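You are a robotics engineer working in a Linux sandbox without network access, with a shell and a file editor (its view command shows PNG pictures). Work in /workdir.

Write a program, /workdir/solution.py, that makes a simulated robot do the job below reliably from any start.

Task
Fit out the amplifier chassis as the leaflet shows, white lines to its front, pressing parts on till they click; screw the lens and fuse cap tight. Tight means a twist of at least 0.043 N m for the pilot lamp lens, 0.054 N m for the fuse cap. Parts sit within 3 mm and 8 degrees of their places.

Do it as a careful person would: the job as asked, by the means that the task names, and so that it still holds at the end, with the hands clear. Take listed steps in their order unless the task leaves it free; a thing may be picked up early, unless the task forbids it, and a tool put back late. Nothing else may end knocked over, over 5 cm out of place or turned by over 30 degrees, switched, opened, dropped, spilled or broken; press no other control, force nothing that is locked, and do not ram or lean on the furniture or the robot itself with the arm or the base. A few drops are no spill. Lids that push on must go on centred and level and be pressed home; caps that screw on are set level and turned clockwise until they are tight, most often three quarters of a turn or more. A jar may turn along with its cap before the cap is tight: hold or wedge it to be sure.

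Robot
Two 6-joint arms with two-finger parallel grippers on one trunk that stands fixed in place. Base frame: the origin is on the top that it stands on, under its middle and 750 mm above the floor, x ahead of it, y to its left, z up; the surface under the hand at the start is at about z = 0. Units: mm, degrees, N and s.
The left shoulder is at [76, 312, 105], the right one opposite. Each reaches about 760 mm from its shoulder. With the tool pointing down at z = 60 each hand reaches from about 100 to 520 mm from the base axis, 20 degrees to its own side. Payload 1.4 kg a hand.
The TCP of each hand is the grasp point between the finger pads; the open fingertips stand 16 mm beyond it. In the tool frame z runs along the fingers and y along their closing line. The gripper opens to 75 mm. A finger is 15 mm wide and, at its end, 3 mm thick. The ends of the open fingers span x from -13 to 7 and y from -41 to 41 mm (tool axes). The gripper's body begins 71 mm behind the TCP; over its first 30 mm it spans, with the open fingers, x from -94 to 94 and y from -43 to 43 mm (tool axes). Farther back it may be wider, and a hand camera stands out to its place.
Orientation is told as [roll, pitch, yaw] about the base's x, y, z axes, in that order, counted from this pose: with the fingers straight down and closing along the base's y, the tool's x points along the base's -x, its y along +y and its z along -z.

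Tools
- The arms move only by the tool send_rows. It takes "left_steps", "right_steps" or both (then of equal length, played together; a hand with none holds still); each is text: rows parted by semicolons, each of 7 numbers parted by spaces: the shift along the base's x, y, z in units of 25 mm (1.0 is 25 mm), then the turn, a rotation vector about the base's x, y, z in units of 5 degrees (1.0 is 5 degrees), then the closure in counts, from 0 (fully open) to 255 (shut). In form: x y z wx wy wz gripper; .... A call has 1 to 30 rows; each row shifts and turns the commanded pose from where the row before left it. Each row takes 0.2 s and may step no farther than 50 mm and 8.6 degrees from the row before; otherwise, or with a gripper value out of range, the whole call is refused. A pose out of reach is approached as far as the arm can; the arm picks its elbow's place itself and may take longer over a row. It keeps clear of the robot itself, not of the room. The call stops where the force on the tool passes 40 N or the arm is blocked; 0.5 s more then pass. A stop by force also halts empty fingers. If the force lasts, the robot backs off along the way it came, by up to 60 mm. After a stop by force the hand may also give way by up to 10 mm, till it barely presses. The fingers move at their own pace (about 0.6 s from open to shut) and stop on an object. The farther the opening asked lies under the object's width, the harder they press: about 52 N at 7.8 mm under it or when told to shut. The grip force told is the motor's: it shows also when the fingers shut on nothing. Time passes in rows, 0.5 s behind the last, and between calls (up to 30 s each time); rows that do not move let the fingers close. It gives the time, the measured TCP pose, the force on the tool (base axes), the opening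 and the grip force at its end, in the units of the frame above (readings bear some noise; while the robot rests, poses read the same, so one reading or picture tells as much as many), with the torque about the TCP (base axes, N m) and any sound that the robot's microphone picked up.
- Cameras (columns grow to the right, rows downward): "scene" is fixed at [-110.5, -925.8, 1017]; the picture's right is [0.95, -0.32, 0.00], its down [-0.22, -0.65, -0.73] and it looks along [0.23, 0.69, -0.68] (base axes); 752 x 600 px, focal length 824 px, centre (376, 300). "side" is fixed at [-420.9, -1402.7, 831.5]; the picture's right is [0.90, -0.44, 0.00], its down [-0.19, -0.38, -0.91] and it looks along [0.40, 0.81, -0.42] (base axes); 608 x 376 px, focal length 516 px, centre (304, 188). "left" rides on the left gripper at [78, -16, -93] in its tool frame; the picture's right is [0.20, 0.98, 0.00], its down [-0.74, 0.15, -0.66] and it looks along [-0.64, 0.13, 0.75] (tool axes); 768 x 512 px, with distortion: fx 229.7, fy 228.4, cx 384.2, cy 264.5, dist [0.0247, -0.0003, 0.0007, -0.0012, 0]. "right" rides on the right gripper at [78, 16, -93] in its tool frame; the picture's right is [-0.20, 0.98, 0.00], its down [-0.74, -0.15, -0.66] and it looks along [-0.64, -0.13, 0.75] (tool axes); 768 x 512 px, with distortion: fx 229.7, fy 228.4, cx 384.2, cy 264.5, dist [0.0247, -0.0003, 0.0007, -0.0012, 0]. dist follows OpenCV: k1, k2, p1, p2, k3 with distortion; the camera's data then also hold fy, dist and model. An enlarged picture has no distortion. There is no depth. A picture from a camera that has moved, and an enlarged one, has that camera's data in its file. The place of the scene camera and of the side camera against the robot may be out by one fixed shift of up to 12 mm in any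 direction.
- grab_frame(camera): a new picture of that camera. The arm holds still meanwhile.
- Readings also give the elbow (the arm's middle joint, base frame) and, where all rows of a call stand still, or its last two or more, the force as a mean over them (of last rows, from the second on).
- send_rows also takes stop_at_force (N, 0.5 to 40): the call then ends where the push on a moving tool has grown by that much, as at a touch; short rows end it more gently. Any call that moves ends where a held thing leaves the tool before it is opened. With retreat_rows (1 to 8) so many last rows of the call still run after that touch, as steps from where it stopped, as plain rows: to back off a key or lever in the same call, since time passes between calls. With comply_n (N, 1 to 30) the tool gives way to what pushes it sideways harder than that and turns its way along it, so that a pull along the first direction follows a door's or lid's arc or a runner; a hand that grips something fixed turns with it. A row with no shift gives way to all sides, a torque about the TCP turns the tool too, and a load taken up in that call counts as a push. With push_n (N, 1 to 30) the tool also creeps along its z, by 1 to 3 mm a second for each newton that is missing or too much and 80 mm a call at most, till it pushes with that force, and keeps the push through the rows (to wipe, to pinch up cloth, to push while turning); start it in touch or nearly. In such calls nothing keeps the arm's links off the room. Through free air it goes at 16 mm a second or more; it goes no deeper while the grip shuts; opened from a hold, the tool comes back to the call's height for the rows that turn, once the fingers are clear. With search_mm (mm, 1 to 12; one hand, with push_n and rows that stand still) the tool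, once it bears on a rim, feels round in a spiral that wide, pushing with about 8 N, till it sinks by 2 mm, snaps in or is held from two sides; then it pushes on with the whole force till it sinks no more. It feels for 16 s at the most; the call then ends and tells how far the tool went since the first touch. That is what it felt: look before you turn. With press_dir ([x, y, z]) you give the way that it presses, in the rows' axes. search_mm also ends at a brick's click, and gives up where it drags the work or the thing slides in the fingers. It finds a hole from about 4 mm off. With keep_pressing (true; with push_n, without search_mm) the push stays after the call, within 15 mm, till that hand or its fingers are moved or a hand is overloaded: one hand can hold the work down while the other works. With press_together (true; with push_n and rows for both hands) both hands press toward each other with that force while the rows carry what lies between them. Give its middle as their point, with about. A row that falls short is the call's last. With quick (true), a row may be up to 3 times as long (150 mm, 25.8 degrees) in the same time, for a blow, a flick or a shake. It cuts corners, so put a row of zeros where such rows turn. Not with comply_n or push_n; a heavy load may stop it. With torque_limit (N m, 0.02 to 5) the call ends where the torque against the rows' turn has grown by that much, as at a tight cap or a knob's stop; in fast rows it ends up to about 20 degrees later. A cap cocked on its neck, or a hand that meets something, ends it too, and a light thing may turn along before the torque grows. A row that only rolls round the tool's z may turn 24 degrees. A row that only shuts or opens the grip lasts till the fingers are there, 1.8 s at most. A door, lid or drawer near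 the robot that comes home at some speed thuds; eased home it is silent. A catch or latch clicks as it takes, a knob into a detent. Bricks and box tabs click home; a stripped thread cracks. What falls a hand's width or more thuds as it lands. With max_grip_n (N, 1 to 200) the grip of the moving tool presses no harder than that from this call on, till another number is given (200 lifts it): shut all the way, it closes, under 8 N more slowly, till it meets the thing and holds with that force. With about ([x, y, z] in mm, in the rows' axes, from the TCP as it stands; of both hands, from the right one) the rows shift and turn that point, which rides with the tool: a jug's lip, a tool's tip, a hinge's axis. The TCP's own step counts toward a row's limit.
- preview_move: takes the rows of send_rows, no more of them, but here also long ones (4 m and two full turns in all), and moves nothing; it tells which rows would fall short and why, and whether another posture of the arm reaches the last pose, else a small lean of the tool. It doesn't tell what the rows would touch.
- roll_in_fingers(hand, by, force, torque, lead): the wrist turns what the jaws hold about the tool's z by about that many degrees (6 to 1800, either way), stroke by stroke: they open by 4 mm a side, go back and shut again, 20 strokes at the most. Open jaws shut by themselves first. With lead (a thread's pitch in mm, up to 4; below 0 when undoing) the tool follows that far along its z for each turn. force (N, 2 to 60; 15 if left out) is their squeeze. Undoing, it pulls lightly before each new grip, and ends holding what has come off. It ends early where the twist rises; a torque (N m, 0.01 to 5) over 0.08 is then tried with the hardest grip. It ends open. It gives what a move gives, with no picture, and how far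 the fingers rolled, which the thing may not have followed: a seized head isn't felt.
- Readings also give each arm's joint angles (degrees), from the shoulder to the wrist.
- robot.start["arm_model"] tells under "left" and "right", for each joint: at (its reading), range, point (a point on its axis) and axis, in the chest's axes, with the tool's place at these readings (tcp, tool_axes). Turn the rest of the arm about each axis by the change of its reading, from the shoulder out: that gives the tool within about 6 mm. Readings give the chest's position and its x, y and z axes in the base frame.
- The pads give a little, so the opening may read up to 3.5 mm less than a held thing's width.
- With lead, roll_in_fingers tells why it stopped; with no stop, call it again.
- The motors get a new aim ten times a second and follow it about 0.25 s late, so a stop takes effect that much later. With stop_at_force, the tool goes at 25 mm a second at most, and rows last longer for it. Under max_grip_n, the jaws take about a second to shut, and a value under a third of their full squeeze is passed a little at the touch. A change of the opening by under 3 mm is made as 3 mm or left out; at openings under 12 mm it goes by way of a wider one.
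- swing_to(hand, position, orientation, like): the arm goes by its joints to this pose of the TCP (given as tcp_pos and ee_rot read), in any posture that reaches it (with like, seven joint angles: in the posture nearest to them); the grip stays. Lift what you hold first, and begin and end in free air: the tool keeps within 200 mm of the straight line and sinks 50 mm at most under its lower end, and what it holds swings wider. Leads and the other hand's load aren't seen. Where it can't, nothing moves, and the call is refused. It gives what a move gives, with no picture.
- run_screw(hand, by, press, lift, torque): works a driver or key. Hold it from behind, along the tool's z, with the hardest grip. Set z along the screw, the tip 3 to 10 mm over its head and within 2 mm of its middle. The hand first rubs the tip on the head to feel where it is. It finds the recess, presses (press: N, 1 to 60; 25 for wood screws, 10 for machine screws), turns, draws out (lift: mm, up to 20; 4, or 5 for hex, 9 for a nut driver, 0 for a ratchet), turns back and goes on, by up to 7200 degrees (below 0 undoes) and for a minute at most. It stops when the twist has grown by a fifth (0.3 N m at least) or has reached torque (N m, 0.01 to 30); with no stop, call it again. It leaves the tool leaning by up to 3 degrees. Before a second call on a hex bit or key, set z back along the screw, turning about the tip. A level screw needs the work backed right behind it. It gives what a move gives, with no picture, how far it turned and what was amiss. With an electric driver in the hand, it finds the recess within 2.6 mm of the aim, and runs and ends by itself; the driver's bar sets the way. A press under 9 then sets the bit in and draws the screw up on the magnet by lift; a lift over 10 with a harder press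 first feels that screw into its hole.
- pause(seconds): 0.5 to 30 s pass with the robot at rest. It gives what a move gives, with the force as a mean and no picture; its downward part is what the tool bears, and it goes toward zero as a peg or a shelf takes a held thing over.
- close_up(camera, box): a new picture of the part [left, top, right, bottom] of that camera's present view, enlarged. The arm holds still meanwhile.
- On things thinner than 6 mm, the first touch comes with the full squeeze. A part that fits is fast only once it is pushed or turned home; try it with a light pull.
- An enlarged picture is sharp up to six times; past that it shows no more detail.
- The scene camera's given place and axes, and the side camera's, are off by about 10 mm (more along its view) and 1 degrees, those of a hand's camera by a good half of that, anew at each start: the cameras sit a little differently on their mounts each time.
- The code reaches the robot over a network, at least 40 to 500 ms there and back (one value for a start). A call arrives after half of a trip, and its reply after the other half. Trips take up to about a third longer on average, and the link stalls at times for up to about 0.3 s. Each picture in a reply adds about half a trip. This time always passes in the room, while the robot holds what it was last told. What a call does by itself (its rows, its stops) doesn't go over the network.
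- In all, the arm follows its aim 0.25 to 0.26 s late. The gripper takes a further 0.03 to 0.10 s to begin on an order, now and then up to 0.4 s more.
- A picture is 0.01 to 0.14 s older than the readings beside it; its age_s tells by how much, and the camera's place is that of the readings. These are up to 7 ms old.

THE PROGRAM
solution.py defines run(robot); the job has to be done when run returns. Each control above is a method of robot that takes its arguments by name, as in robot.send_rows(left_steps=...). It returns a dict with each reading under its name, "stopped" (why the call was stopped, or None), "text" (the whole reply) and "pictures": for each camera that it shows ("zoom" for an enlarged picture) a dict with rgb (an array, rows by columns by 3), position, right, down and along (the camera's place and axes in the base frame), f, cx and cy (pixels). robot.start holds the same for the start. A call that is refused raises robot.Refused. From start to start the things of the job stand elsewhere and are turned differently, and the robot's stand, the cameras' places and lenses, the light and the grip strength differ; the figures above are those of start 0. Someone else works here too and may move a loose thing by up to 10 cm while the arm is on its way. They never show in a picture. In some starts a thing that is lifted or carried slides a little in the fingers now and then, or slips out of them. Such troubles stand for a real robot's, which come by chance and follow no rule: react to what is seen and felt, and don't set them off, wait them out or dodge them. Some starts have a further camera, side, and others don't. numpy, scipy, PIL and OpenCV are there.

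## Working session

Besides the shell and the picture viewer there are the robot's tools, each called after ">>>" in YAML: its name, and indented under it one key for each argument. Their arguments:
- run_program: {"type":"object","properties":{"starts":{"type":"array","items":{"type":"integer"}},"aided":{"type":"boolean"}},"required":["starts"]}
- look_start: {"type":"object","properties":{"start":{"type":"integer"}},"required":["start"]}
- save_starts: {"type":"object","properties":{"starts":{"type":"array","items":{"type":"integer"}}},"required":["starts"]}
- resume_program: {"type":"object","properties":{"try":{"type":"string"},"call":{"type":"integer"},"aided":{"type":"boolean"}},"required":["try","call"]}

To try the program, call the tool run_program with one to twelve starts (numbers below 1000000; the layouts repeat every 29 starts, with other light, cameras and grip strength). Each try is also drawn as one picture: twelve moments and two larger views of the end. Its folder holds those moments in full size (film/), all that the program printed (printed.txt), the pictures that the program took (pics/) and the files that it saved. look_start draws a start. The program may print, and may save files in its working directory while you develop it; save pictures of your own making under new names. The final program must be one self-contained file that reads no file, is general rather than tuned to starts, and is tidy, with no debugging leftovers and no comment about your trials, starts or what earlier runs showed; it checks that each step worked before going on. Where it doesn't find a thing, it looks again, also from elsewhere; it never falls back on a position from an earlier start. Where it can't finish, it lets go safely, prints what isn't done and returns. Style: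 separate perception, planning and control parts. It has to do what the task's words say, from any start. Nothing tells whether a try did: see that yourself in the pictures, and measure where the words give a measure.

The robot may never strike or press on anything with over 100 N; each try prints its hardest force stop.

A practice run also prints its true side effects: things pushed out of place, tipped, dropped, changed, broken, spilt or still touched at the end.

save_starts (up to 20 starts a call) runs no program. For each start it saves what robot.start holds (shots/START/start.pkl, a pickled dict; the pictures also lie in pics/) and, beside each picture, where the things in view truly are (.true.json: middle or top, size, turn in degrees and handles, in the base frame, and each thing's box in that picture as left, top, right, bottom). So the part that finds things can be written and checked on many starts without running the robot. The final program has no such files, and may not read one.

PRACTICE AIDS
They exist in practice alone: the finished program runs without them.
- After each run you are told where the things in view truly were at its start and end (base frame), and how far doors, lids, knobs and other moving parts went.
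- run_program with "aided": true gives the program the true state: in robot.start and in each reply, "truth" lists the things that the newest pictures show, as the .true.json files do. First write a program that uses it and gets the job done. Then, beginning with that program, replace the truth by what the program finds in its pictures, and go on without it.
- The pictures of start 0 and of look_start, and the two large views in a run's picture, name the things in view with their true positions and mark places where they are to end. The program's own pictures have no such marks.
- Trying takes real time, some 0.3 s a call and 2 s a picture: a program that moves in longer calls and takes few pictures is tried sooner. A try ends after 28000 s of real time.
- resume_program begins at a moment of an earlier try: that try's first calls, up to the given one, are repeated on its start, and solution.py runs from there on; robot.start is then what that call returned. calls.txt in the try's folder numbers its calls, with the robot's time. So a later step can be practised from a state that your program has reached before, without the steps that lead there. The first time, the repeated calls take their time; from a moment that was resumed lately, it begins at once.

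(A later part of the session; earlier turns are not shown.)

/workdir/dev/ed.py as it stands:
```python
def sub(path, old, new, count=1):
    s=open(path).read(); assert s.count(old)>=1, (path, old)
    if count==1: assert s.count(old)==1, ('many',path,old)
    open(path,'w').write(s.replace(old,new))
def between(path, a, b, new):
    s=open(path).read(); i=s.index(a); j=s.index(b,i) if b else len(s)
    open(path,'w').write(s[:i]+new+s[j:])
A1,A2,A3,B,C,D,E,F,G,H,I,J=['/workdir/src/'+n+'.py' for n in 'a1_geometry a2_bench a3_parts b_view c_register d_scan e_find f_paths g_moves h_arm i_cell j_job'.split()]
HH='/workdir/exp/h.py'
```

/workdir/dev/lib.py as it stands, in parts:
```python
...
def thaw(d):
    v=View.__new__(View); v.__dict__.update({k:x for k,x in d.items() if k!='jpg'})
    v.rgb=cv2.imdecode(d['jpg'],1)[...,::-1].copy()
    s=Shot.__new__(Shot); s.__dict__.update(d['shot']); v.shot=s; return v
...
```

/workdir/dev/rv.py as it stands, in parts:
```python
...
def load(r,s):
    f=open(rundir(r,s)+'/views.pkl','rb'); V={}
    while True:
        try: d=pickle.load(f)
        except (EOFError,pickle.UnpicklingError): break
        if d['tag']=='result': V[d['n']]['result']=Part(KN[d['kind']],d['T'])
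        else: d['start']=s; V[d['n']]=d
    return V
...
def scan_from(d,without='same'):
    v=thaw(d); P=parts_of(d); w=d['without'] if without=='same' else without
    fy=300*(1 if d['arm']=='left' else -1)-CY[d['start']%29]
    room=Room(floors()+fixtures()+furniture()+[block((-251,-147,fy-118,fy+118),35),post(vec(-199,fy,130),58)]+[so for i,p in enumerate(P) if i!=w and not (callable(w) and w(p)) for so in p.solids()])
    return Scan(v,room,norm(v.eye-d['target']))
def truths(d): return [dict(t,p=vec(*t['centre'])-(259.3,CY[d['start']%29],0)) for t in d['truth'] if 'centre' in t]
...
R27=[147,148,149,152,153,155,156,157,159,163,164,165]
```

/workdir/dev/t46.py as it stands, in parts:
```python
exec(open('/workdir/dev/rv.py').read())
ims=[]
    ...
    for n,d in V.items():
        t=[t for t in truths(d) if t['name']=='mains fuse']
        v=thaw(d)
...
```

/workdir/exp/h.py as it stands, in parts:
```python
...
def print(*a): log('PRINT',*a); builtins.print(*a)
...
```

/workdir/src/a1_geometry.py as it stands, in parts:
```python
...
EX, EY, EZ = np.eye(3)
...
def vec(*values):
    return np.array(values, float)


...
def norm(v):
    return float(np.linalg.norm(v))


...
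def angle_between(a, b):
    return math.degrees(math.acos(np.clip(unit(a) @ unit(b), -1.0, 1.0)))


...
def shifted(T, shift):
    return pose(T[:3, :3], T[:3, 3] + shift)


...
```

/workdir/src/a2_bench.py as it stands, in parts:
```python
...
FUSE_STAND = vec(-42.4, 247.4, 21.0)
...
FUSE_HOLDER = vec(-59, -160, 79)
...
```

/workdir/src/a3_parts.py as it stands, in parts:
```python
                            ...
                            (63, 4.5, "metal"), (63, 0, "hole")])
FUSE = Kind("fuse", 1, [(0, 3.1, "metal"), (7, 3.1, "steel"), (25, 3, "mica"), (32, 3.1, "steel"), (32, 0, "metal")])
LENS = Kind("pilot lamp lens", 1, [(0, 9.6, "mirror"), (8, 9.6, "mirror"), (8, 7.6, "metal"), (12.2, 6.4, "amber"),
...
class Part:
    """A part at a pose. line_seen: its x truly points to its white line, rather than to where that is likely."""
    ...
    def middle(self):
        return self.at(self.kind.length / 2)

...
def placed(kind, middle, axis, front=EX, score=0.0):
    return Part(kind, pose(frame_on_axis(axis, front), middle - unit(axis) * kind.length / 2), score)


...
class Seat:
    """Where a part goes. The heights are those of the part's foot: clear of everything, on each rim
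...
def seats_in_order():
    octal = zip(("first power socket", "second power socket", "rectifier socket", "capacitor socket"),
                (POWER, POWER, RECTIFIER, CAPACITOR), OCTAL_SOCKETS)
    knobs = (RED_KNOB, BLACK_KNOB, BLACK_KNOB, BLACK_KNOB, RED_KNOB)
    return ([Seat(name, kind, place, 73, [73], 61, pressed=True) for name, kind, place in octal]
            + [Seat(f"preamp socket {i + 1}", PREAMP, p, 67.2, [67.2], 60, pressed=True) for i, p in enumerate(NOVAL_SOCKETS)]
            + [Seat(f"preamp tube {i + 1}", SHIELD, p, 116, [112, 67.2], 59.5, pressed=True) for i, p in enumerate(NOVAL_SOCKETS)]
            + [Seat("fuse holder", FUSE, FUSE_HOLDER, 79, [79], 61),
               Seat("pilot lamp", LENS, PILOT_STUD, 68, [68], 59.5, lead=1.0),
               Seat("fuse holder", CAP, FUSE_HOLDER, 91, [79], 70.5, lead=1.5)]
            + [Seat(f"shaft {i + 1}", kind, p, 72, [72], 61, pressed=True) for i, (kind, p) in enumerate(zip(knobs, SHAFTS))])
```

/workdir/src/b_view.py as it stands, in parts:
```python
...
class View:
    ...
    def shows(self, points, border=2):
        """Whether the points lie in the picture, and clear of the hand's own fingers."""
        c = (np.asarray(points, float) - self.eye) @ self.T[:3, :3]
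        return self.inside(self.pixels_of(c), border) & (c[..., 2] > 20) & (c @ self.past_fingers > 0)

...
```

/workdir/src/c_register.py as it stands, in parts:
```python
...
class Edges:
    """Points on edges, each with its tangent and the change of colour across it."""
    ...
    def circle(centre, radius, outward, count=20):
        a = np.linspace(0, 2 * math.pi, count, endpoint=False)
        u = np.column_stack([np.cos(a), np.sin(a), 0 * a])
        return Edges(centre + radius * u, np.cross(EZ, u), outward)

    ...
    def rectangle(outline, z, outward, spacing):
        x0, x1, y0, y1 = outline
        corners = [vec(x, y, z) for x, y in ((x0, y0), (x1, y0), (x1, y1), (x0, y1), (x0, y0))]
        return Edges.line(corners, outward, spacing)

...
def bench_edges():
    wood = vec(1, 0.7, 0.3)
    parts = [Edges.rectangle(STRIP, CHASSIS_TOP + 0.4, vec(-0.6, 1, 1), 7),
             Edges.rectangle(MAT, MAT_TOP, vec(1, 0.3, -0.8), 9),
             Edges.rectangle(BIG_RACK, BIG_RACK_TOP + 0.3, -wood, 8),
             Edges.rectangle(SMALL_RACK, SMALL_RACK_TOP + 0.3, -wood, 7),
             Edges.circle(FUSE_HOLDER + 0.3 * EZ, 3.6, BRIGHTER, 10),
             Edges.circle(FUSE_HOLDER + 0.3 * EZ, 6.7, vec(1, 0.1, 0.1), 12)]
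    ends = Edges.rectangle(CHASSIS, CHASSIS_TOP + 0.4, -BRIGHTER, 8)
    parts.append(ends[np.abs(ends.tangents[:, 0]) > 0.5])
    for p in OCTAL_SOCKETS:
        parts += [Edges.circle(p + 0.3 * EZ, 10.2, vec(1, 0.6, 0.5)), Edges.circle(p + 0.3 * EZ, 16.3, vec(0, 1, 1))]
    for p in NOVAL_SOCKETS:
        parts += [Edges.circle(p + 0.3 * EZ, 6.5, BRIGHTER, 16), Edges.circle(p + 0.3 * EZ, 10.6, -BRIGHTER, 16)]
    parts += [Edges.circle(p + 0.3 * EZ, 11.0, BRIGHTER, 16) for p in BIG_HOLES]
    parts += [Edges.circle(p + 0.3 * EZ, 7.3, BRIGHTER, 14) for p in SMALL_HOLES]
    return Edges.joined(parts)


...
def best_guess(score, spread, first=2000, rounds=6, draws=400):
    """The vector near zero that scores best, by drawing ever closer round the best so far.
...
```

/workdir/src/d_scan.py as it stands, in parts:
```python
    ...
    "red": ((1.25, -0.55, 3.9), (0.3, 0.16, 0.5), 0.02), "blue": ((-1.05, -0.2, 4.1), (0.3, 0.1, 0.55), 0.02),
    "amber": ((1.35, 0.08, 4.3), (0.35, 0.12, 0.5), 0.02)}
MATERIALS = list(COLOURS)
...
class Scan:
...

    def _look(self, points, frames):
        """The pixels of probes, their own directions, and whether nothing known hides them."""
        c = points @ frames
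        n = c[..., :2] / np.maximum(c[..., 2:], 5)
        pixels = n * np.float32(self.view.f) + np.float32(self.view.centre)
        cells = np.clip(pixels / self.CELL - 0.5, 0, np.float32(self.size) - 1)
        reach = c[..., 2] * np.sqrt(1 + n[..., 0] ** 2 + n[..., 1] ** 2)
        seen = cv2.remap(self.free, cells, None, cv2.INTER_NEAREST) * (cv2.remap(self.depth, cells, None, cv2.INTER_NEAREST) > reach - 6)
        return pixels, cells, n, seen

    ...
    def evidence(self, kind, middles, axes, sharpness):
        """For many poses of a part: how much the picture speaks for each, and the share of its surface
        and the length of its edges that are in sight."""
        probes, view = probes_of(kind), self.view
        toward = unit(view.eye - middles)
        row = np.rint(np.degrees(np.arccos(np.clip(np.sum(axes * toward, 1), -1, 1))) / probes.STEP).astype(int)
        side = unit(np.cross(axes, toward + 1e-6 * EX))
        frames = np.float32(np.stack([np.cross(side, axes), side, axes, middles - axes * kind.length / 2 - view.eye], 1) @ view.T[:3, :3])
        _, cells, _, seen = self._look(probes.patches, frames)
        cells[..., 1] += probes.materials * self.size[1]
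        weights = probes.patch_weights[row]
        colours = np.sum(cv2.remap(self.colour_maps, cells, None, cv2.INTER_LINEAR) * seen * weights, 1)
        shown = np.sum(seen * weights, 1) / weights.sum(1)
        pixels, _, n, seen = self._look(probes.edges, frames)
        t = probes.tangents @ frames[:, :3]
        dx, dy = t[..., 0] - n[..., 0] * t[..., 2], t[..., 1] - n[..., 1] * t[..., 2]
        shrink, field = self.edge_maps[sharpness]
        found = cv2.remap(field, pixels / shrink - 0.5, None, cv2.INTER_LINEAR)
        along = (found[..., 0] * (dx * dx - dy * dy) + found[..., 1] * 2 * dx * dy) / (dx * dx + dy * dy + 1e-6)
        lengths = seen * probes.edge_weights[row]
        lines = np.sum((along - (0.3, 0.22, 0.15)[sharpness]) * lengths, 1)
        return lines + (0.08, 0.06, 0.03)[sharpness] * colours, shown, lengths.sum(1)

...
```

View /workdir/v/a.png

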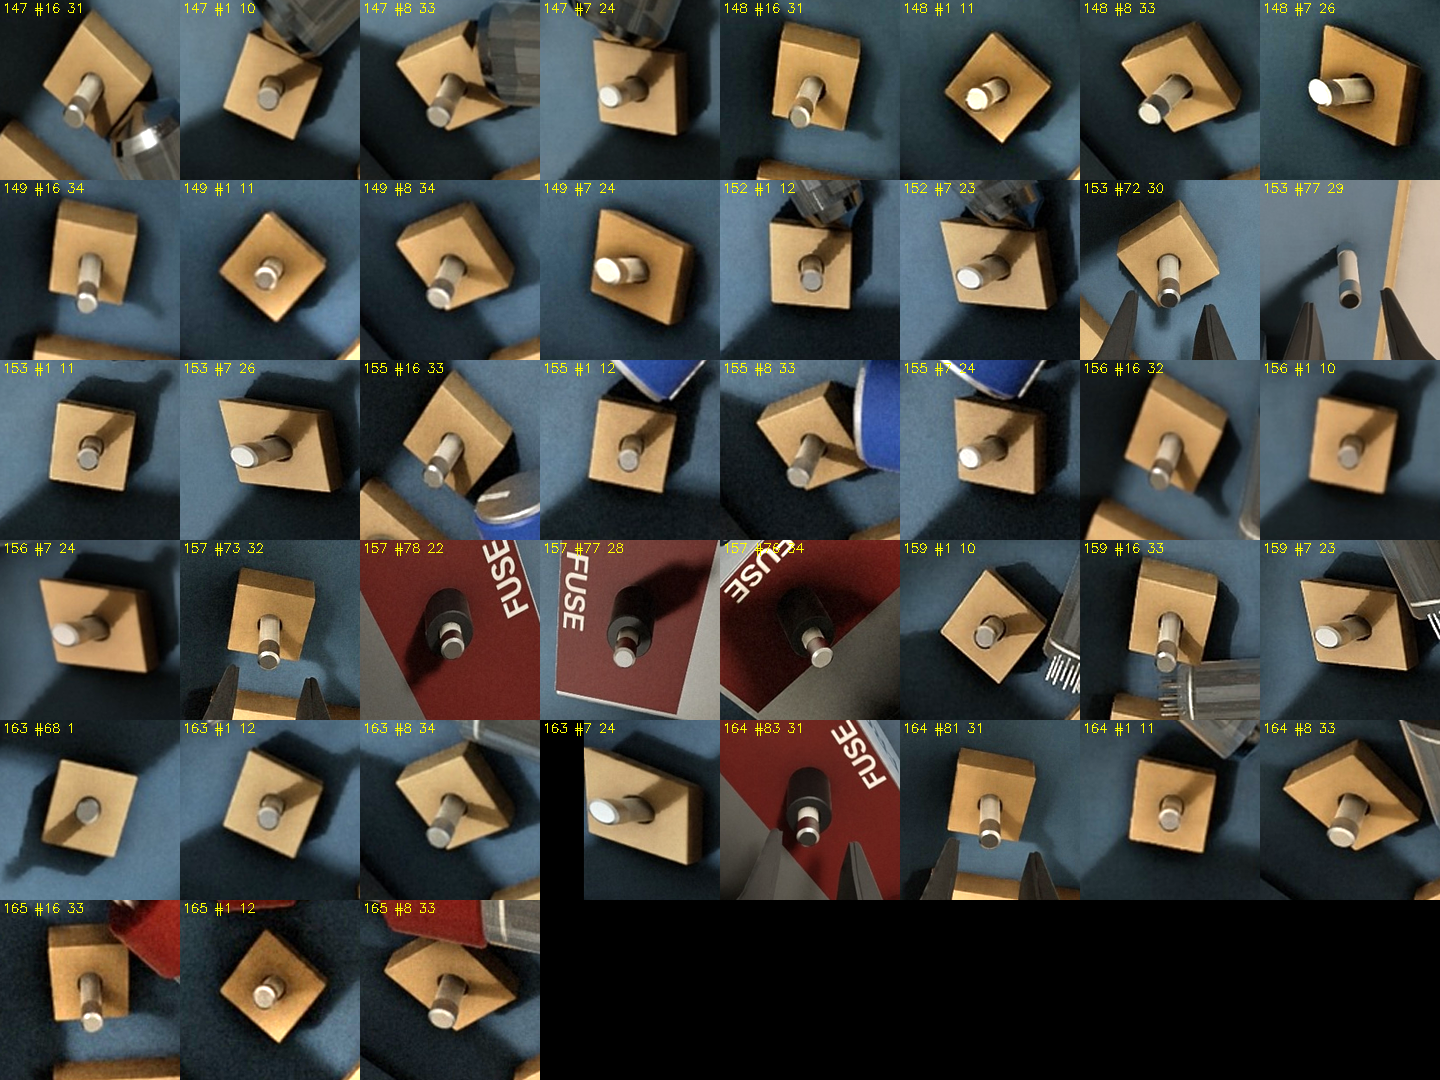

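```bash
cd /workdir; cat > /tmp/e.py <<'E'
exec(open('/workdir/dev/ed.py').read())
sub(A3,'''[(0, 3.1, "metal"), (7, 3.1, "steel"), (25, 3, "mica"), (32, 3.1, "steel"), (32, 0, "metal")]''','''[(0, 3.1, "mirror"), (7, 3.1, "mirror"), (25, 3, "cream"), (32, 3.1, "mirror"), (32, 0, "mirror")]''')
sub(A3,'Seat("fuse holder", FUSE, FUSE_HOLDER, 79, [79], 61)','Seat("fuse holder", FUSE, FUSE_HOLDER, 79, [79], 59)')
sub(D,'''    "amber": ((1.35, 0.08, 4.3), (0.35, 0.12, 0.5), 0.02)}''','''    "amber": ((1.35, 0.08, 4.3), (0.35, 0.12, 0.5), 0.02), "cream": ((0.27, 0.04, 4.9), (0.12, 0.04, 0.5), 0.05)}''')
sub(D,'''    def _look(self, points, frames):
        """The pixels of probes, their own directions, and whether nothing known hides them."""''','''    def _look(self, points, frames, slack=6.0):
        """The pixels of probes, their own directions, and whether nothing known hides them by more than slack."""''')
sub(D,"> reach - 6)","> reach - slack)")
sub(D,"        _, cells, _, seen = self._look(probes.patches, frames)","        slack = min(6.0, 0.7 * kind.radius)\n        _, cells, _, seen = self._look(probes.patches, frames, slack)")
sub(D,"self._look(probes.edges, frames)","self._look(probes.edges, frames, slack)")
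sub(D,"[sharpness] * colours, shown","[sharpness] * max(1.0, 9 / kind.radius) * colours, shown")
sub(C,'''             Edges.circle(FUSE_HOLDER + 0.3 * EZ, 3.6''','''             Edges.rectangle(FUSE_STAND[[0, 0, 1, 1]] + (-12, 12, -12, 12), FUSE_STAND[2] + 0.3, -wood, 6),
             Edges.circle(FUSE_HOLDER + 0.3 * EZ, 3.6''')
E
python3 /tmp/e.py; sed -i 's/floors()+fixtures()+furniture()+\[block((-251/floors()+fixtures()+furniture()+[leaflet_solid(leaflet_pose(150,20,0)),block((-251/' dev/rv.py
cat > dev/t47.py <<'E'
exec(open('/workdir/dev/rv.py').read())
ims=[]; R={}
def fit(part,scan):
    for sh,sp in ((1,1.2),(2,0.5)):
        d=best_guess(lambda s:scan.evidence(FUSE,part.middle+s,np.tile(EZ,(len(s),1)),sh)[0]-np.sum(s*s,1),np.diag(vec(sp,sp,sp/3)),150,3,60)[0]; part=Part(FUSE,shifted(part.T,d))
    return part
for s in R27:
    V=load(27,s); where='stand'
    for n,d in V.items():
        t=[t for t in truths(d) if t['name']=='mains fuse']
        if t: where='stand' if norm(t[0]['p']-(-42,247,25))<4 else 'holder' if norm(t[0]['p']-(-59,-160,75))<4 else 'else'
        v=thaw(d); sc=None
        for name,p in (('stand',placed(FUSE,vec(-42.3,247.1,25),EZ)),('holder',placed(FUSE,vec(-59,-160,75),EZ))):
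            if v.shows(p.middle,30) and norm(v.eye-p.middle)<270 and len(R.get((name,where==name),[]))<(R27.index(s)+1)*8:
                sc=sc or scan_from(d,lambda q:q.kind is FUSE)
                q=fit(p,sc); e=[sc.evidence(FUSE,q.middle[None],EZ[None],k) for k in (1,2)]
                if e[0][2][0]>15: R.setdefault((name,where==name),[]).append((e[0][0][0]/(e[0][2][0]+25),e[1][0][0]/(e[1][2][0]+25),e[0][2][0],angle_between(v.eye-p.middle,EZ),*(q.middle-p.middle),s,n))
for k,r in R.items():
    r=np.array(r); print(k,len(r)); print(np.percentile(r[:,:7],[0,10,50,90,100],axis=0)); print(r[np.argsort(r[:,1]*(1 if k[1] else -1))[:4]])
E
timeout 550 python3 dev/t47.py
```

```text
('stand', True) 93
[[ 0.16  0.15 26.22  1.28 -1.59 -2.76 -0.87]
 [ 0.34  0.27 38.67 11.48 -0.15 -0.65 -0.38]
 [ 0.46  0.42 50.09 32.71  0.41 -0.   -0.16]
 [ 0.62  0.52 56.91 43.84  0.7   0.5   0.1 ]
 [ 0.74  0.58 59.58 84.16  1.24  1.21  0.87]]
[[  0.16   0.15  48.31  24.27   0.08  -0.54  -0.38 155.     7.  ]
 [  0.19   0.16  48.31  23.96   0.3    0.16  -0.29 147.     7.  ]
 [  0.36   0.22  48.05  31.45  -0.23  -2.09  -0.79 148.    16.  ]
 [  0.28   0.23  45.77  22.84   0.56   0.2   -0.42 152.     7.  ]]
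('holder', False) 31
[[-0.31 -0.12 27.12 16.8  -2.52 -3.41 -1.45]
 [-0.25 -0.1  37.34 18.64 -2.25 -2.18 -0.95]
 [-0.03  0.03 39.15 26.04 -0.89 -0.43 -0.37]
 [ 0.06  0.1  45.46 43.61  0.25  1.18  0.57]
 [ 0.2   0.29 47.34 98.87  1.32  1.75  1.19]]
[[  0.2    0.29  38.34  93.42  -1.06   0.66   0.66 165.    72.  ]
 [  0.19   0.21  37.34  31.99  -0.49  -0.72   0.56 157.    74.  ]
 [  0.15   0.19  31.88  29.58   1.32   1.75   1.02 153.    74.  ]
 [  0.06   0.1   47.09  17.85  -1.28  -3.41  -0.42 164.    10.  ]]
('holder', True) 5
[[ 0.32  0.31 38.71  1.03 -0.79 -0.84 -0.31]
 [ 0.33  0.32 38.89  9.37 -0.75 -0.82 -0.3 ]
 [ 0.35  0.32 42.05 27.75 -0.58 -0.53 -0.28]
 [ 0.39  0.35 42.74 33.23 -0.3  -0.47  0.05]
 [ 0.4   0.35 43.2  34.5  -0.2  -0.47  0.13]]
[[  0.35   0.31  39.15  21.89  -0.7   -0.84  -0.07 157.    78.  ]
 [  0.33   0.32  38.71   1.03  -0.79  -0.47   0.13 157.    79.  ]
 [  0.32   0.32  43.2   34.5   -0.58  -0.53  -0.31 157.    76.  ]
 [  0.38   0.34  42.05  31.32  -0.2   -0.79  -0.29 164.    83.  ]]
```

```bash
cd /workdir; grep -n "SEAT fuse holder fuse cpu" runs/027_start164/log.txt; awk '/SEAT fuse holder fuse cpu/{f=1} f' runs/027_start164/log.txt | grep -v "joints allow" | cut -c1-165 | grep -v "grip moved\|release foot" | head -190
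```

```text
346: 611  1056 SEAT fuse holder fuse cpu 106 mem 325 real 2216
 611  1056 SEAT fuse holder fuse cpu 106 mem 325 real 2216
 611  1056  TAKE left SEAT c6.2 [-41.9 247.1 24.9] t0 lean0 h36 gap6 tool0>0 to [-59. -160. 61.] t0
 614  1063   again #81 cam0.6 True moved 0.5 like 0.39 fuse [-41.7 247.2 24.5] t0.0 | err [ 0.6 0.2 -0.5] t0
 619  1070   taken True foot[-42.8 244.4 30.4] t0.6 F[0.8 0.3 -0.9] Mz-0.02 gap5.0 g55 aim[0.9 1.4 3.1]
 623  1079   inhand #82 cam0.2  by [-0.2 0.4 0.2] like 0.12 fuse [ -58.5 -157.5 103.4] t0.2 | err [-0.2 -0.5 -0.6] t1
 628  1086     glide 1 foot[-58.6 -160.8 73.1] t0.2 F[-0.4 0.3 0.3] Mz0.06 gap5.0 g55 aim[-0.4 0.7 -1.1]
 628  1086   slip_past True
 629  1087     glide 1 foot[-59. -161.5 62.1] t0.4 F[1.4 -0.3 0.5] Mz-0.02 gap5.0 g55 aim[0.1 1.3 -1.1]
 630  1088     glide 1 foot[-58.6 -161.4 61.4] t0.4 F[-0.1 -0.4 4.9] Mz-0.02 gap5.0 g55 aim[-0.4 1.2 -4.4]
 631  1089     glide 1 foot[-58.3 -160.3 61.6] t0.4 F[-0.6 0. -0.5] Mz-0.01 gap5.0 g55 aim[-0.8 0.1 -0.5]
 631  1089   touch_down None
 635  1092   onseat #83 cam0.4 True like 0.18 fuse [ -59. -160. 77.] t0.0 | err [0.3 0. 2. ] t0
 635  1092 SEAT pilot lamp pilot lamp lens cpu 109 mem 325 real 2293
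 635  1092  TAKE left SEAT c22.9 [69.9 -272.7 17.4] t0 lean0 h18 gap19 tool0>0 to [-59. -95. 59.5] t0
 639  1102   again #84 unplaced cam0.0 True moved 1.1 like 0.76 pilot lam [ 68.9 -272.6 17.1] t0.0 | err [ 0.2 -0.6 0.1] t0
 644  1110   taken True foot[68.2 -269.4 30. ] t0.3 F[-1.9 2.8 -0.4] Mz-0.02 gap17.8 g16 aim[-0.2 -2.2 4.6]
 644  1110   sweep (96, -4)
 645  1115    travel off 5.2/1.0 5s [-54.7 3. 108. 71.1 2.2 18.8] [-54. 3.5 108.7 70.6 3. 19.3]
 647  1115   inhand #85 cam0.7  by [0.5 0.4 -0.2] like 0.40 pilot lam [-59.6 -96.3 86.5] t0.8 | err [ 0.7 -0.3 -1.5] t1
 649  1118     glide 1 foot[-58.5 -95.5 61.7] t0.2 F[-0.1 1.2 1.1] Mz-0.05 gap17.8 g15 aim[-0.5 0.6 -0.7]
 650  1124     glide 26 foot[-58.4 -95.4 61.5] t0.2 F[0. -0.9 8.5] Mz-0.02 gap17.8 g16 aim[-0.6 0.5 -6.8]
 650  1124   slip_past True
 650  1124   sweep (4, -96)
 651  1129   twist 96 got 96 False foot[-57.5 -96. 61.4] t0.8 F[-1. 1.3 2.8] Mz-0.01 gap17.8 g16 aim[-1.2 1.1 -4.2]
 656  1140   twist 96 got 96 False foot[-58. -96.2 60.3] t0.6 F[-0.1 -0.7 2.6] Mz0.01 gap17.8 g15 aim[-0.9 1.8 -3. ]
 662  1153   twist 96 got 96 False foot[-57.6 -95.5 60.3] t0.6 F[0.6 -1. 3.1] Mz0.01 gap18.2 g15 aim[-1.8 0.9 -3.2]
 667  1161     settle 1.0/0.3 > 2.4/0.1 in 2
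 669  1167   twist 96 got 95 False foot[-57.7 -95.4 60.3] t0.9 F[0.1 -1.5 2.4] Mz0.02 gap17.8 g15 aim[-2.6 0.5 -1.7]
 676  1180   twist 96 got 96 False foot[-57.4 -95.2 60.1] t0.3 F[0. 2.2 1.2] Mz0.02 gap18.0 g15 aim[-2.1 0.6 -1.7]
 681  1192   twist 96 got 95 False foot[-57.7 -95.3 59.6] t0.5 F[0.3 -1.5 2.7] Mz0.04 gap18.0 g16 aim[-1.7 0.7 -1.4]
 687  1207   twist 96 got 96 False foot[-58. -95.7 59.6] t0.3 F[0.4 -0.5 2. ] Mz0.03 gap17.8 g14 aim[-1.5 1.2 -0.5]
 692  1218   twist 96 got 96 False foot[-58.3 -96. 59.1] t0.9 F[0.2 -1.2 1.9] Mz0.01 gap18.2 g14 aim[-2. 1.1 -1.1]
 697  1230   twist 96 got 96 False foot[-57.4 -95.2 59.3] t0.5 F[0.1 -0.8 1.9] Mz0.04 gap18.0 g16 aim[-1.3 0.9 -0.9]
 704  1244   twist 96 got 96 False foot[-57.7 -95.3 59.2] t0.1 F[0.4 -0.8 1.4] Mz0.01 gap17.8 g15 aim[-1.2 1. -1. ]
 709  1251     settle 2.5/0.5 > 1.3/0.4 in 2
 711  1259   twist 96 got 96 False foot[-57.4 -95.3 59.6] t0.6 F[0.8 -2.4 0.5] Mz0.00 gap18.0 g16 aim[-1.8 0.7 -1. ]
 717  1271    > stopped in row 8 (left hand): the torque grew by the amount asked; the commanded pose is now the measured one
 718  1272   twist 96 got 37 True foot[-59.1 -96.8 59.5] t0.6 F[0.3 0.2 0.1] Mz-0.06 gap17.8 g14 aim[-0.1 -0. -0. ]
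 719  1273    > stopped in row 3 (left hand): the torque grew by the amount asked; the commanded pose is now the measured one
 720  1275   twist 60 got 5 True foot[-59. -95.9 59.5] t0.4 F[0.5 0.8 -0.9] Mz-0.03 gap17.8 g15 aim[0. 0. -0.1]
 725  1278   onseat #86 cam0.4 True like 0.64 pilot lam [-59. -95. 67.] t0.0 | err [0.3 0. 0. ] t0
 725  1278 SEAT fuse holder fuse cap cpu 112 mem 325 real 2893
 725  1278  TAKE left SEAT c5.6 [-112.1 -119. 21.3] t0 lean0 h28 gap21 tool0>0 to [-59. -160. 70.5] t0
 726  1283    get_clear left [0. -0.8 15.7]
 729  1287   again #87 cam0.6 True moved 2.0 like 0.94 fuse cap [-112.3 -119.7 19.5] t0.0 | err [ 0. -0.7 -2.5] t0
 734  1294   taken True foot[-112.8 -117.2 28.6] t1.0 F[0. 0.4 -0.6] Mz0.00 gap20.0 g32 aim[-0.1 -1.8 3.3]
 734  1294   sweep (120, -12)
 737  1300   inhand #88 cam0.8  by [0.7 0.4 0.1] like 0.95 fuse cap [ -59.3 -159.9 111.8] t0.3 | err [ 1. -0.9 -2.2] t1
 740  1305     glide 1 foot[-58.5 -160.1 76.6] t0.2 F[1. 0.8 4.7] Mz-0.02 gap19.8 g32 aim[-0.5 0.2 -4.6]
 741  1311     glide 26 foot[-59.2 -160.3 76.7] t0.3 F[1.3 -1.8 6.2] Mz0.02 gap19.8 g32 aim[0.2 0.2 -7.1]
 742  1317     glide 26 foot[-59.6 -160.4 76.5] t0.1 F[1.6 -1.7 8.3] Mz-0.02 gap19.8 g32 aim[0.7 0.5 -6.9]
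 743  1324     glide 26 foot[-59.6 -160. 76.7] t0.3 F[-0.7 -0.7 5.5] Mz-0.02 gap19.8 g32 aim[0.5 0.1 -7.1]
 744  1330     glide 26 foot[-59.1 -161. 76.8] t0.1 F[-0.2 -1.1 5.5] Mz-0.02 gap19.8 g32 aim[0.1 0.9 -7.1]
 745  1336     glide 26 foot[-59.4 -159.9 76.7] t0.1 F[0.6 -1.2 4.7] Mz-0.02 gap19.8 g32 aim[0.3 -0.2 -7. ]
 746  1342     glide 26 foot[-59. -159.7 76.6] t0.1 F[0.8 1.1 6.6] Mz-0.02 gap19.8 g32 aim[-0. -0.4 -7. ]
 746  1342   slip_past False
 747  1344     glide 1 foot[-58.7 -160.1 82.9] t0.3 F[-0.1 0.1 0.1] Mz0.02 gap19.8 g32 aim[-0.4 0.2 1.7]
 747  1344   is_stuck False
 749  1348    get_clear left [0.6 -1.1 20.2]
 752  1349   inhand #89 cam0.6  by [-0.2 0.8 -0.5] like 1.05 fuse cap [ -59.1 -159.7 109.2] t0.3 | err [ 1.2 -1.7 -2.8] t0
 754  1353     glide 1 foot[-58.3 -159.9 76. ] t0.7 F[0.3 -0.5 3.5] Mz0.00 gap19.8 g32 aim[-0.6 -0.4 -4. ]
 755  1359     glide 26 foot[-59. -160. 76.] t1.0 F[0.3 -0.4 4.4] Mz0.01 gap19.8 g32 aim[0.3 -0.4 -6.9]
 756  1365     glide 26 foot[-60.1 -159. 76. ] t0.5 F[0. -1.3 6.5] Mz0.00 gap19.8 g31 aim[1.2 -1.2 -6.9]
 757  1372     glide 26 foot[-59.4 -159.7 76. ] t0.7 F[0.4 -1.3 6.3] Mz0.01 gap19.8 g32 aim[0.6 -0.4 -7. ]
 758  1378     glide 26 foot[-57.7 -161.2 72.4] t0.9 F[2.3 -1.9 4.9] Mz-0.01 gap19.8 g32 aim[-1. 0.9 -3.3]
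 758  1378   slip_past True
 758  1378   sweep (108, -128)
 759  1383   twist 126 got 126 False foot[-59. -162. 71.8] t0.6 F[0.2 -1.1 2.8] Mz0.01 gap19.8 g32 aim[-0.1 1.8 -3.9]
 766  1405   twist 234 got 234 False foot[-59.8 -161. 70.7] t0.8 F[0.7 -1. 2.2] Mz0.06 gap20.0 g32 aim[0.5 1.8 -4.6]
 773  1429   twist 234 got 234 False foot[-60.1 -160.9 70.3] t0.6 F[0.3 -2.1 1.8] Mz0.05 gap19.5 g31 aim[1.1 1.9 -0.7]
 781  1451   twist 234 got 234 False foot[-58.8 -160.5 69.7] t0.3 F[1.6 -0.3 -0.1] Mz0.05 gap20.0 g32 aim[-0.2 1.6 -0.7]
 788  1472   twist 234 got 234 False foot[-59.9 -160.7 69.8] t0.4 F[-0.8 0.4 0.1] Mz0.07 gap19.8 g32 aim[0.8 1.7 -1.1]
 796  1486    > stopped in row 3 (left hand): the torque grew by the amount asked; the commanded pose is now the measured one
 797  1488   twist 234 got 13 True foot[-57.9 -160.2 70.2] t0.5 F[-0.3 -1. 1.1] Mz0.03 gap20.0 g31 aim[0. 0.1 -0. ]
 798  1489    > stopped in row 3 (left hand): the torque grew by the amount asked; the commanded pose is now the measured one
 799  1490   twist 222 got 4 True foot[-58.4 -160.5 70.1] t0.5 F[0.1 0. 0.8] Mz-0.02 gap20.0 g32 aim[-0. 0. 0.]
 804  1494   onseat #90 cam0.2 True like 0.94 fuse cap [ -59. -160. 83.] t0.0 | err [0.3 0. 0. ] t0
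 804  1494 SEAT shaft 1 red knob cpu 118 mem 325 real 3669
 804  1494  TAKE left SEAT c10.8 [17.6 -247.6 19. ] t0 lean12 h21 gap19 tool12>12 to [-59. 165. 61.] t0
 807  1502   again #91 unplaced cam0.0 False moved 0.0 like -0.50 red knob [ 17.6 -247.6 19. ] t0.0 l-159
 807  1502  SEARCH red knob [17.6 -247.6 19. ]
 812  1515  searched True ['red knob [ -72.8 -280.5 18.7] t0.0 l-68? | err [ 0.5 -0.5 0.7] t0 dl113']
 812  1515   taken False 
 812  1515  TAKE left SEAT c6.8 [-72.8 -280.5 18.7] t0 lean0 h22 gap19 tool0>0 to [-59. 165. 61.] t0
 817  1529   again #93 cam0.3 True moved 0.6 like 0.88 red knob [ -73.2 -280.5 18.2] t0.0 l178 | err [ 0.1 -0.5 0.2] t0 dl-1
 817  1529   taken False 
 817  1529  TAKE left SEAT c11.3 [-73.2 -280.5 18.2] t0 lean12 h21 gap19 tool12>12 to [-59. 165. 61.] t0
 820  1535   again #94 cam0.7 True moved 1.4 like 0.84 red knob [ -72.2 -281. 17.3] t0.0 l177 | err [ 1.1 -1. -0.7] t0 dl-2
 825  1543   taken True foot[-71.9 -277.6 26. ] t0.8 F[-0.6 1. -0.3] Mz-0.01 gap17.8 g56 aim[0.2 -2.8 7. ]
 826  1546    get_clear left [-0.8 0.4 4.4]
 830  1556   inhand #95 cam0.4  by [1.3 -1.2 0.7] like 0.58 red knob [-57.2 163.4 91.1] t0.2 l178 | err [ 0.1 -2.6 -1.9] t1 dl-4
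 833  1560     glide 1 foot[-58.9 165.5 71.4] t0.2 F[0.2 0.7 10.3] Mz-0.02 gap18.0 g55 aim[-0.1 -0.5 -6.4]
 834  1566     glide 26 foot[-58.3 165.6 71.6] t0.5 F[0.3 0.9 7.1] Mz0.00 gap18.0 g55 aim[-0.5 -0.5 -7.2]
 835  1572     glide 26 foot[-58.5 164.1 64.9] t0.3 F[0.3 0.2 1.2] Mz0.01 gap18.0 g55 aim[-0.4 0.8 -0.4]
 835  1572   slip_past True
 836  1574   press 12 foot[-58.7 163.4 61. ] t0.4 F[0.3 -0.2 7.8] Mz0.01 gap18.0 g55 aim[-6.6 -1.2 -8. ] 
 837  1575    > heard: snap
 837  1575   press 20 foot[-59. 163.3 58.2] t0.5 F[1.6 -2.8 18.4] Mz0.07 gap18.0 g55 aim[-11.2 -3.3 -16.7] CLICK
 842  1579   onseat #96 cam0.6 True like 0.69 red knob [-59. 165. 70.3] t0.0 l-174 | err [ 0.3 0. -0.7] t0 dl3
 842  1579 SEAT shaft 2 black knob cpu 126 mem 325 real 3860
 842  1579  TAKE right park c23.7 [7.5 -314.5 19.9] t0 lean0 h22 gap19 tool0>0 to [-65. -260. 9.] t0
 846  1589   again #97 cam0.2 True moved 2.1 like 0.76 black kno [ 7.4 -313.9 17.9] t0.0 l-125 | err [ 0.7 0.1 -0.1] t0 dl0
 851  1596   taken True foot[7. -314.4 30.9] t0.4 F[0.1 0.4 0.2] Mz-0.01 gap17.8 g55 aim[0. 0.4 2.7]
 855  1605   inhand #98 unplaced cam0.0  by [-0.1 1.2 0.5] like 0.84 black kno [ -62.2 -258.9 35.8] t0.2 l74 | err [ 0.1 0.1 -0.2] t0 dl-18
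 856  1608     glide 1 foot[-65. -258.2 10.2] t0.2 F[-0.6 0.1 0.1] Mz0.06 gap17.8 g55 aim[-0. -1.9 -1.3]
 857  1609     glide 1 foot[-65.2 -258.1 9. ] t0.3 F[0.2 -0.7 3.6] Mz0.00 gap17.8 g55 aim[0.3 -1.9 -4. ]
 858  1610     glide 1 foot[-65.6 -258.5 9.1] t0.3 F[0.1 0.6 -0.2] Mz0.02 gap17.8 g55 aim[0.7 -1.5 -0.5]
 858  1610   touch_down None
 861  1614  TAKE left SEAT c10.2 [-65.6 -258.5 18.4] t0 lean12 h21 gap19 tool12>12 to [-59. 117. 61.] t0
 865  1628   again #99 cam0.8 True moved 3.2 like 0.83 black kno [ -63.5 -260. 16.5] t0.0 l92 | err [ 1.8 -1. -1.5] t0 dl-0
 865  1628   taken False 
 865  1628  TAKE left SEAT c10.9 [-63.5 -260. 16.5] t0 lean12 h21 gap19 tool12>12 to [-59. 117. 61.] t0
 868  1631   again #100 cam0.7 True moved 1.2 like 0.84 black kno [ -63.8 -259.1 17.4] t0.0 l95 | err [ 1.5 -0.1 -0.6] t0 dl3
 871  1636     close_in True 2 [-0.2 -2. -1.9] tcp[-67.8 -259.2 31.1] F[0.9 -1.1 -0.5] Mz-0.02 gap35.0 g0 aim[1.1 1.7 -1.9]
 873  1639   taken True foot[-63.2 -259.4 29.1] t0.6 F[-0.9 0.6 0.3] Mz-0.03 gap17.8 g55 aim[-1.2 -0.4 4. ]
 874  1642    get_clear left [2.2 0.4 9.7]
 875  1645    get_clear left [0. -0.1 0.1]
 878  1653   inhand #101 cam0.6  by [-0.2 0.6 0.1] like 0.79 black kno [-58.4 115.1 90. ] t0.5 l159 | err [ 0.9 -0.9 -1. ] t2 dl-20
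 882  1659     glide 1 foot[-59.3 117.2 64.7] t0.1 F[0.8 0.1 1.8] Mz0.01 gap18.0 g55 aim[0.3 -0.2 0.3]
 882  1659   slip_past True
 883  1660   press 12 foot[-59.3 116.8 61.5] t0.2 F[-0.8 0.8 8.5] Mz-0.04 gap18.0 g55 aim[-6.1 0.8 -8.2] 
 884  1662   press 20 foot[-59.5 117.6 60. ] t0.2 F[0.6 -1.1 17.5] Mz0.03 gap18.0 g55 aim[-10.7 0.3 -17.3] 
 885  1663    > stopped in row 3 (left hand): the force on the tool passed its limit at 40 N (the readings are from after the stop); the commanded pose is now the me
 886  1664   press 28 foot[-59.2 116.4 60.1] t0.6 F[-0.4 -1.1 1.2] Mz-0.02 gap17.8 g55 aim[0. -0.1 0. ] 
 888  1667     glide 1 foot[-59.4 116.9 64.9] t0.5 F[-0.5 -0.6 -1.8] Mz0.00 gap17.8 g55 aim[0.3 0.1 3.2]
 888  1667   is_stuck False
 890  1671    get_clear left [-1.1 -3.2 19.7]
 893  1672   inhand #102 cam0.2  by [0.1 1.7 0.2] like 0.83 black kno [-57.8 117.4 90.4] t0.1 l-157 | err [-0.5 0.4 -0.6] t1 dl2
 897  1678     glide 1 foot[-58.3 117.5 67.2] t0.3 F[0.2 -0.2 0.8] Mz-0.01 gap17.8 g55 aim[-0.6 -0.5 -2.2]
 898  1684     glide 26 foot[-58. 118.5 62. ] t0.4 F[0.4 0.2 0.2] Mz0.00 gap17.8 g54 aim[-1. -1.4 -1.8]
 898  1684   slip_past True
 899  1686   press 12 foot[-58.4 118.3 61. ] t0.3 F[0.5 0.1 9.6] Mz-0.03 gap17.8 g55 aim[-8.6 -1.2 -10.5] 
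 900  1687   press 20 foot[-58.5 118.6 60.2] t0.2 F[0.7 -0.7 18.4] Mz0.00 gap17.8 g55 aim[-14.3 -1.8 -18.1] 
 901  1688    > heard: snap
 901  1688   press 28 foot[-60. 118.6 57.6] t0.2 F[-0.5 -1.1 24.4] Mz0.05 gap17.8 g55 aim[-19.1 -2. -23.5] CLICK
 906  1692   onseat #103 cam0.5 True like 0.80 black kno [-59. 117. 70.3] t0.0 l175 | err [ 0.3 0. -0.7] t0 dl-4
 906  1692 SEAT shaft 3 black knob cpu 137 mem 325 real 4150
 906  1692  TAKE left SEAT c12.4 [-38.6 -327.4 19.3] t0 lean12 h21 gap19 tool12>12 to [-59. 69. 61.] t0
 907  1697    get_clear left [-2.3 -3.5 20.3]
 910  1702   again #104 cam0.6 True moved 1.8 like 0.85 black kno [ -37.7 -327.1 17.8] t0.0 l-113 | err [ 1.6 -0.1 -0.2] t0 dl-1
 915  1710   taken True foot[-37.9 -326.1 31.5] t0.5 F[-1.4 2.4 -1.3] Mz0.03 gap17.8 g56 aim[0.2 -0.7 2. ]
 918  1716   inhand #105 cam0.6  by [0.5 0.2 -0.4] like 0.81 black kno [-58.6 70.5 88. ] t0.5 l174 | err [ 0.7 -1.5 -2. ] t0 dl-7
 920  1719     glide 1 foot[-59.2 67.6 65. ] t0.3 F[-0.2 -0.2 1.1] Mz-0.02 gap17.8 g55 aim[0. 1.3 0. ]
 920  1719   slip_past True
 921  1721   press 12 foot[-58.9 68.1 61.2] t0.4 F[0.5 0. 10.3] Mz0.00 gap17.8 g55 aim[-7.3 2.7 -7.7] 
 922  1722   press 20 foot[-59. 68. 59.6] t0.4 F[-0.8 0.6 19.1] Mz-0.03 gap17.8 g55 aim[-12.6 4.4 -17.2] 
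 923  1724    > heard: snap
 923  1724   press 28 foot[-60.3 68.9 57. ] t0.7 F[-1.1 -1. 27.7] Mz-0.03 gap17.8 g55 aim[-17. 5.1 -23.4] CLICK
 928  1728   onseat #106 cam0.5 True like 0.72 black kno [-59. 69. 70.3] t0.0 l-172 | err [ 0.3 0. -0.7] t0 dl2
 928  1728 SEAT shaft 4 black knob cpu 141 mem 325 real 4245
 928  1728  TAKE right park c20.5 [30.5 -389. 19.1] t0 lean0 h22 gap19 tool0>0 to [-35. -275. 9.] t0
 932  1740   again #107 cam0.2 True moved 0.8 like 0.78 black kno [ 30.9 -388.7 18.4] t0.0 l18 | err [1.2 0.3 0.4] t0 dl-2
 937  1748   taken True foot[29.2 -388.3 30.1] t0.8 F[0. -0.2 -0.9] Mz-0.01 gap17.8 g55 aim[1.4 -0.6 4. ]
 940  1752   inhand #108 cam0.2  by [-0.8 1.3 -1.2] like 0.83 black kno [ -34.6 -273.2 34.4] t0.0 l-151? | err [ 0.7 -1.2 -0.6] t0 dl-62
 941  1755     glide 1 foot[-35. -274.3 9.6] t0.1 F[-0.6 -0.3 0.6] Mz0.02 gap17.8 g56 aim[-0.1 -0.7 -0.6]
 942  1756     glide 1 foot[-35. -274.6 8.3] t0.1 F[0.4 0.4 1.9] Mz0.03 gap17.8 g55 aim[-0.1 -0.4 -3.3]
 943  1757     glide 1 foot[-35.3 -274.6 8.4] t0.1 F[-0.5 -0.7 -0.7] Mz0.01 gap17.8 g55 aim[0.3 -0.5 -0.4]
 943  1757   touch_down None
 946  1761  TAKE left SEAT c7.2 [-35.3 -274.6 17.7] t0 lean0 h22 gap19 tool0>0 to [-59. 21. 61.] t0
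 950  1771   again #109 cam0.4 True moved 0.4 like 0.79 black kno [ -35.6 -274.2 17.7] t0.0 l-90 | err [ 0.7 -1.2 -0.3] t0 dl-0
 950  1771   taken False 
 950  1771  TAKE left SEAT c7.2 [-35.6 -274.2 17.7] t0 lean0 h22 gap19 tool0>0 to [-59. 21. 61.] t0
 953  1776   again #110 cam0.3 True moved 1.2 like 0.83 black kno [ -34.9 -273.7 18.5] t0.0 l-90 | err [ 1.4 -0.7 0.5] t0 dl-0
 956  1780     close_in True 2 [0.8 1. 1.6] tcp[-36.4 -272.2 29.2] F[-1.4 1.7 -1.4] Mz-0.02 gap35.8 g0 aim[0.5 -1.2 1.6]
 958  1783   taken True foot[-35. -269.6 27.9] t0.7 F[0.2 -0.2 -1.5] Mz0.00 gap17.8 g55 aim[0.4 -2.6 6.3]
 961  1789   inhand #111 cam0.3  by [-0.1 -0.2 -1.4] like 0.99 black kno [-57.3 19.3 90.5] t0.5 l-180 | err [-0. -0.7 -1.5] t1 dl-1
 965  1794     glide 1 foot[-58.7 20.6 65.4] t0.1 F[-0.5 0.1 -0.8] Mz-0.01 gap17.8 g56 aim[-0.3 0.5 -0.4]
 965  1794   slip_past True
 966  1796   press 12 foot[-59.5 19. 60.7] t0.6 F[0.3 0.2 8. ] Mz-0.03 gap17.8 g55 aim[-3.7 -2.5 -7.9] 
 967  1797    > heard: snap
 967  1797   press 20 foot[-59.9 19.6 58.5] t0.7 F[-1.8 -1.6 20.1] Mz0.01 gap17.8 g55 aim[-6.6 -5.4 -18.4] CLICK
 972  1801   onseat #112 cam0.5 True like 0.81 black kno [-59. 21. 70.3] t0.0 l-177 | err [ 0.3 0. -0.7] t0 dl2
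 972  1801 SEAT shaft 5 red knob cpu 146 mem 325 real 4380
 972  1801  TAKE right park c20.9 [-78. -453.8 18.7] t0 lean25 h22 gap19 tool25>25 to [-35. -275. 9.] t0
 976  1812   again #113 unplaced cam0.0 True moved 0.5 like 0.87 red knob [ -78.4 -453.8 18.3] t0.0 l115
 981  1820   taken True foot[-78.9 -454.1 31.1] t0.4 F[0.4 -0.7 -0.2] Mz0.03 gap17.5 g55 aim[0.4 0.2 2.8]
 984  1823   inhand #114 cam0.6  by [-0.1 0.2 -0.3] like 0.75 red knob [ -32.3 -275.5 32.7] t0.6 l110
 985  1826     glide 1 foot[-35.2 -274.5 10.1] t0.3 F[1.4 -0.4 -0.1] Mz0.03 gap17.5 g55 aim[0.3 -0.5 -1.1]
 986  1827     glide 1 foot[-34.9 -274.1 8.6] t0.3 F[0.3 0.7 1.9] Mz0.00 gap17.5 g55 aim[0.1 -0.8 -3.7]
 987  1828     glide 1 foot[-35.2 -273.9 9. ] t0.4 F[-0.7 -0.2 -0.1] Mz0.04 gap17.5 g55 aim[0.4 -1. -0.7]
 987  1828   touch_down None
 990  1832  TAKE left SEAT c5.4 [-35.3 -273.9 18.3] t0 lean0 h22 gap19 tool0>0 to [-59. -27. 61.] t0
 995  1844   again #115 cam0.3 True moved 0.9 like 0.92 red knob [ -34.9 -274. 17.6] t0.0 l109
1000  1852   taken True foot[-35.3 -273.5 28.3] t0.9 F[0.2 -0.4 -1. ] Mz0.00 gap17.5 g55 aim[0.3 -0.6 5. ]
1003  1856   inhand #116 cam0.6  by [0.4 0.3 -0.4] like 0.45 red knob [-59. -28.9 92.4] t0.6 l178
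1006  1861     glide 1 foot[-58.1 -27.4 70.2] t0.5 F[0.2 -1. 6.8] Mz-0.01 gap17.5 g55 aim[-0.8 0.3 -5.2]
1007  1867     glide 26 foot[-58.8 -27.1 62. ] t0.2 F[0.3 -0.7 -0.2] Mz0.03 gap17.5 g55 aim[-0.2 0.1 1.2]
1007  1867   slip_past True
1008  1868   press 12 foot[-59. -28.1 60.5] t0.5 F[-0.4 -0.9 13.7] Mz-0.01 gap17.5 g55 aim[-0.4 -4.2 -11.8] 
1009  1870    > heard: snap
```

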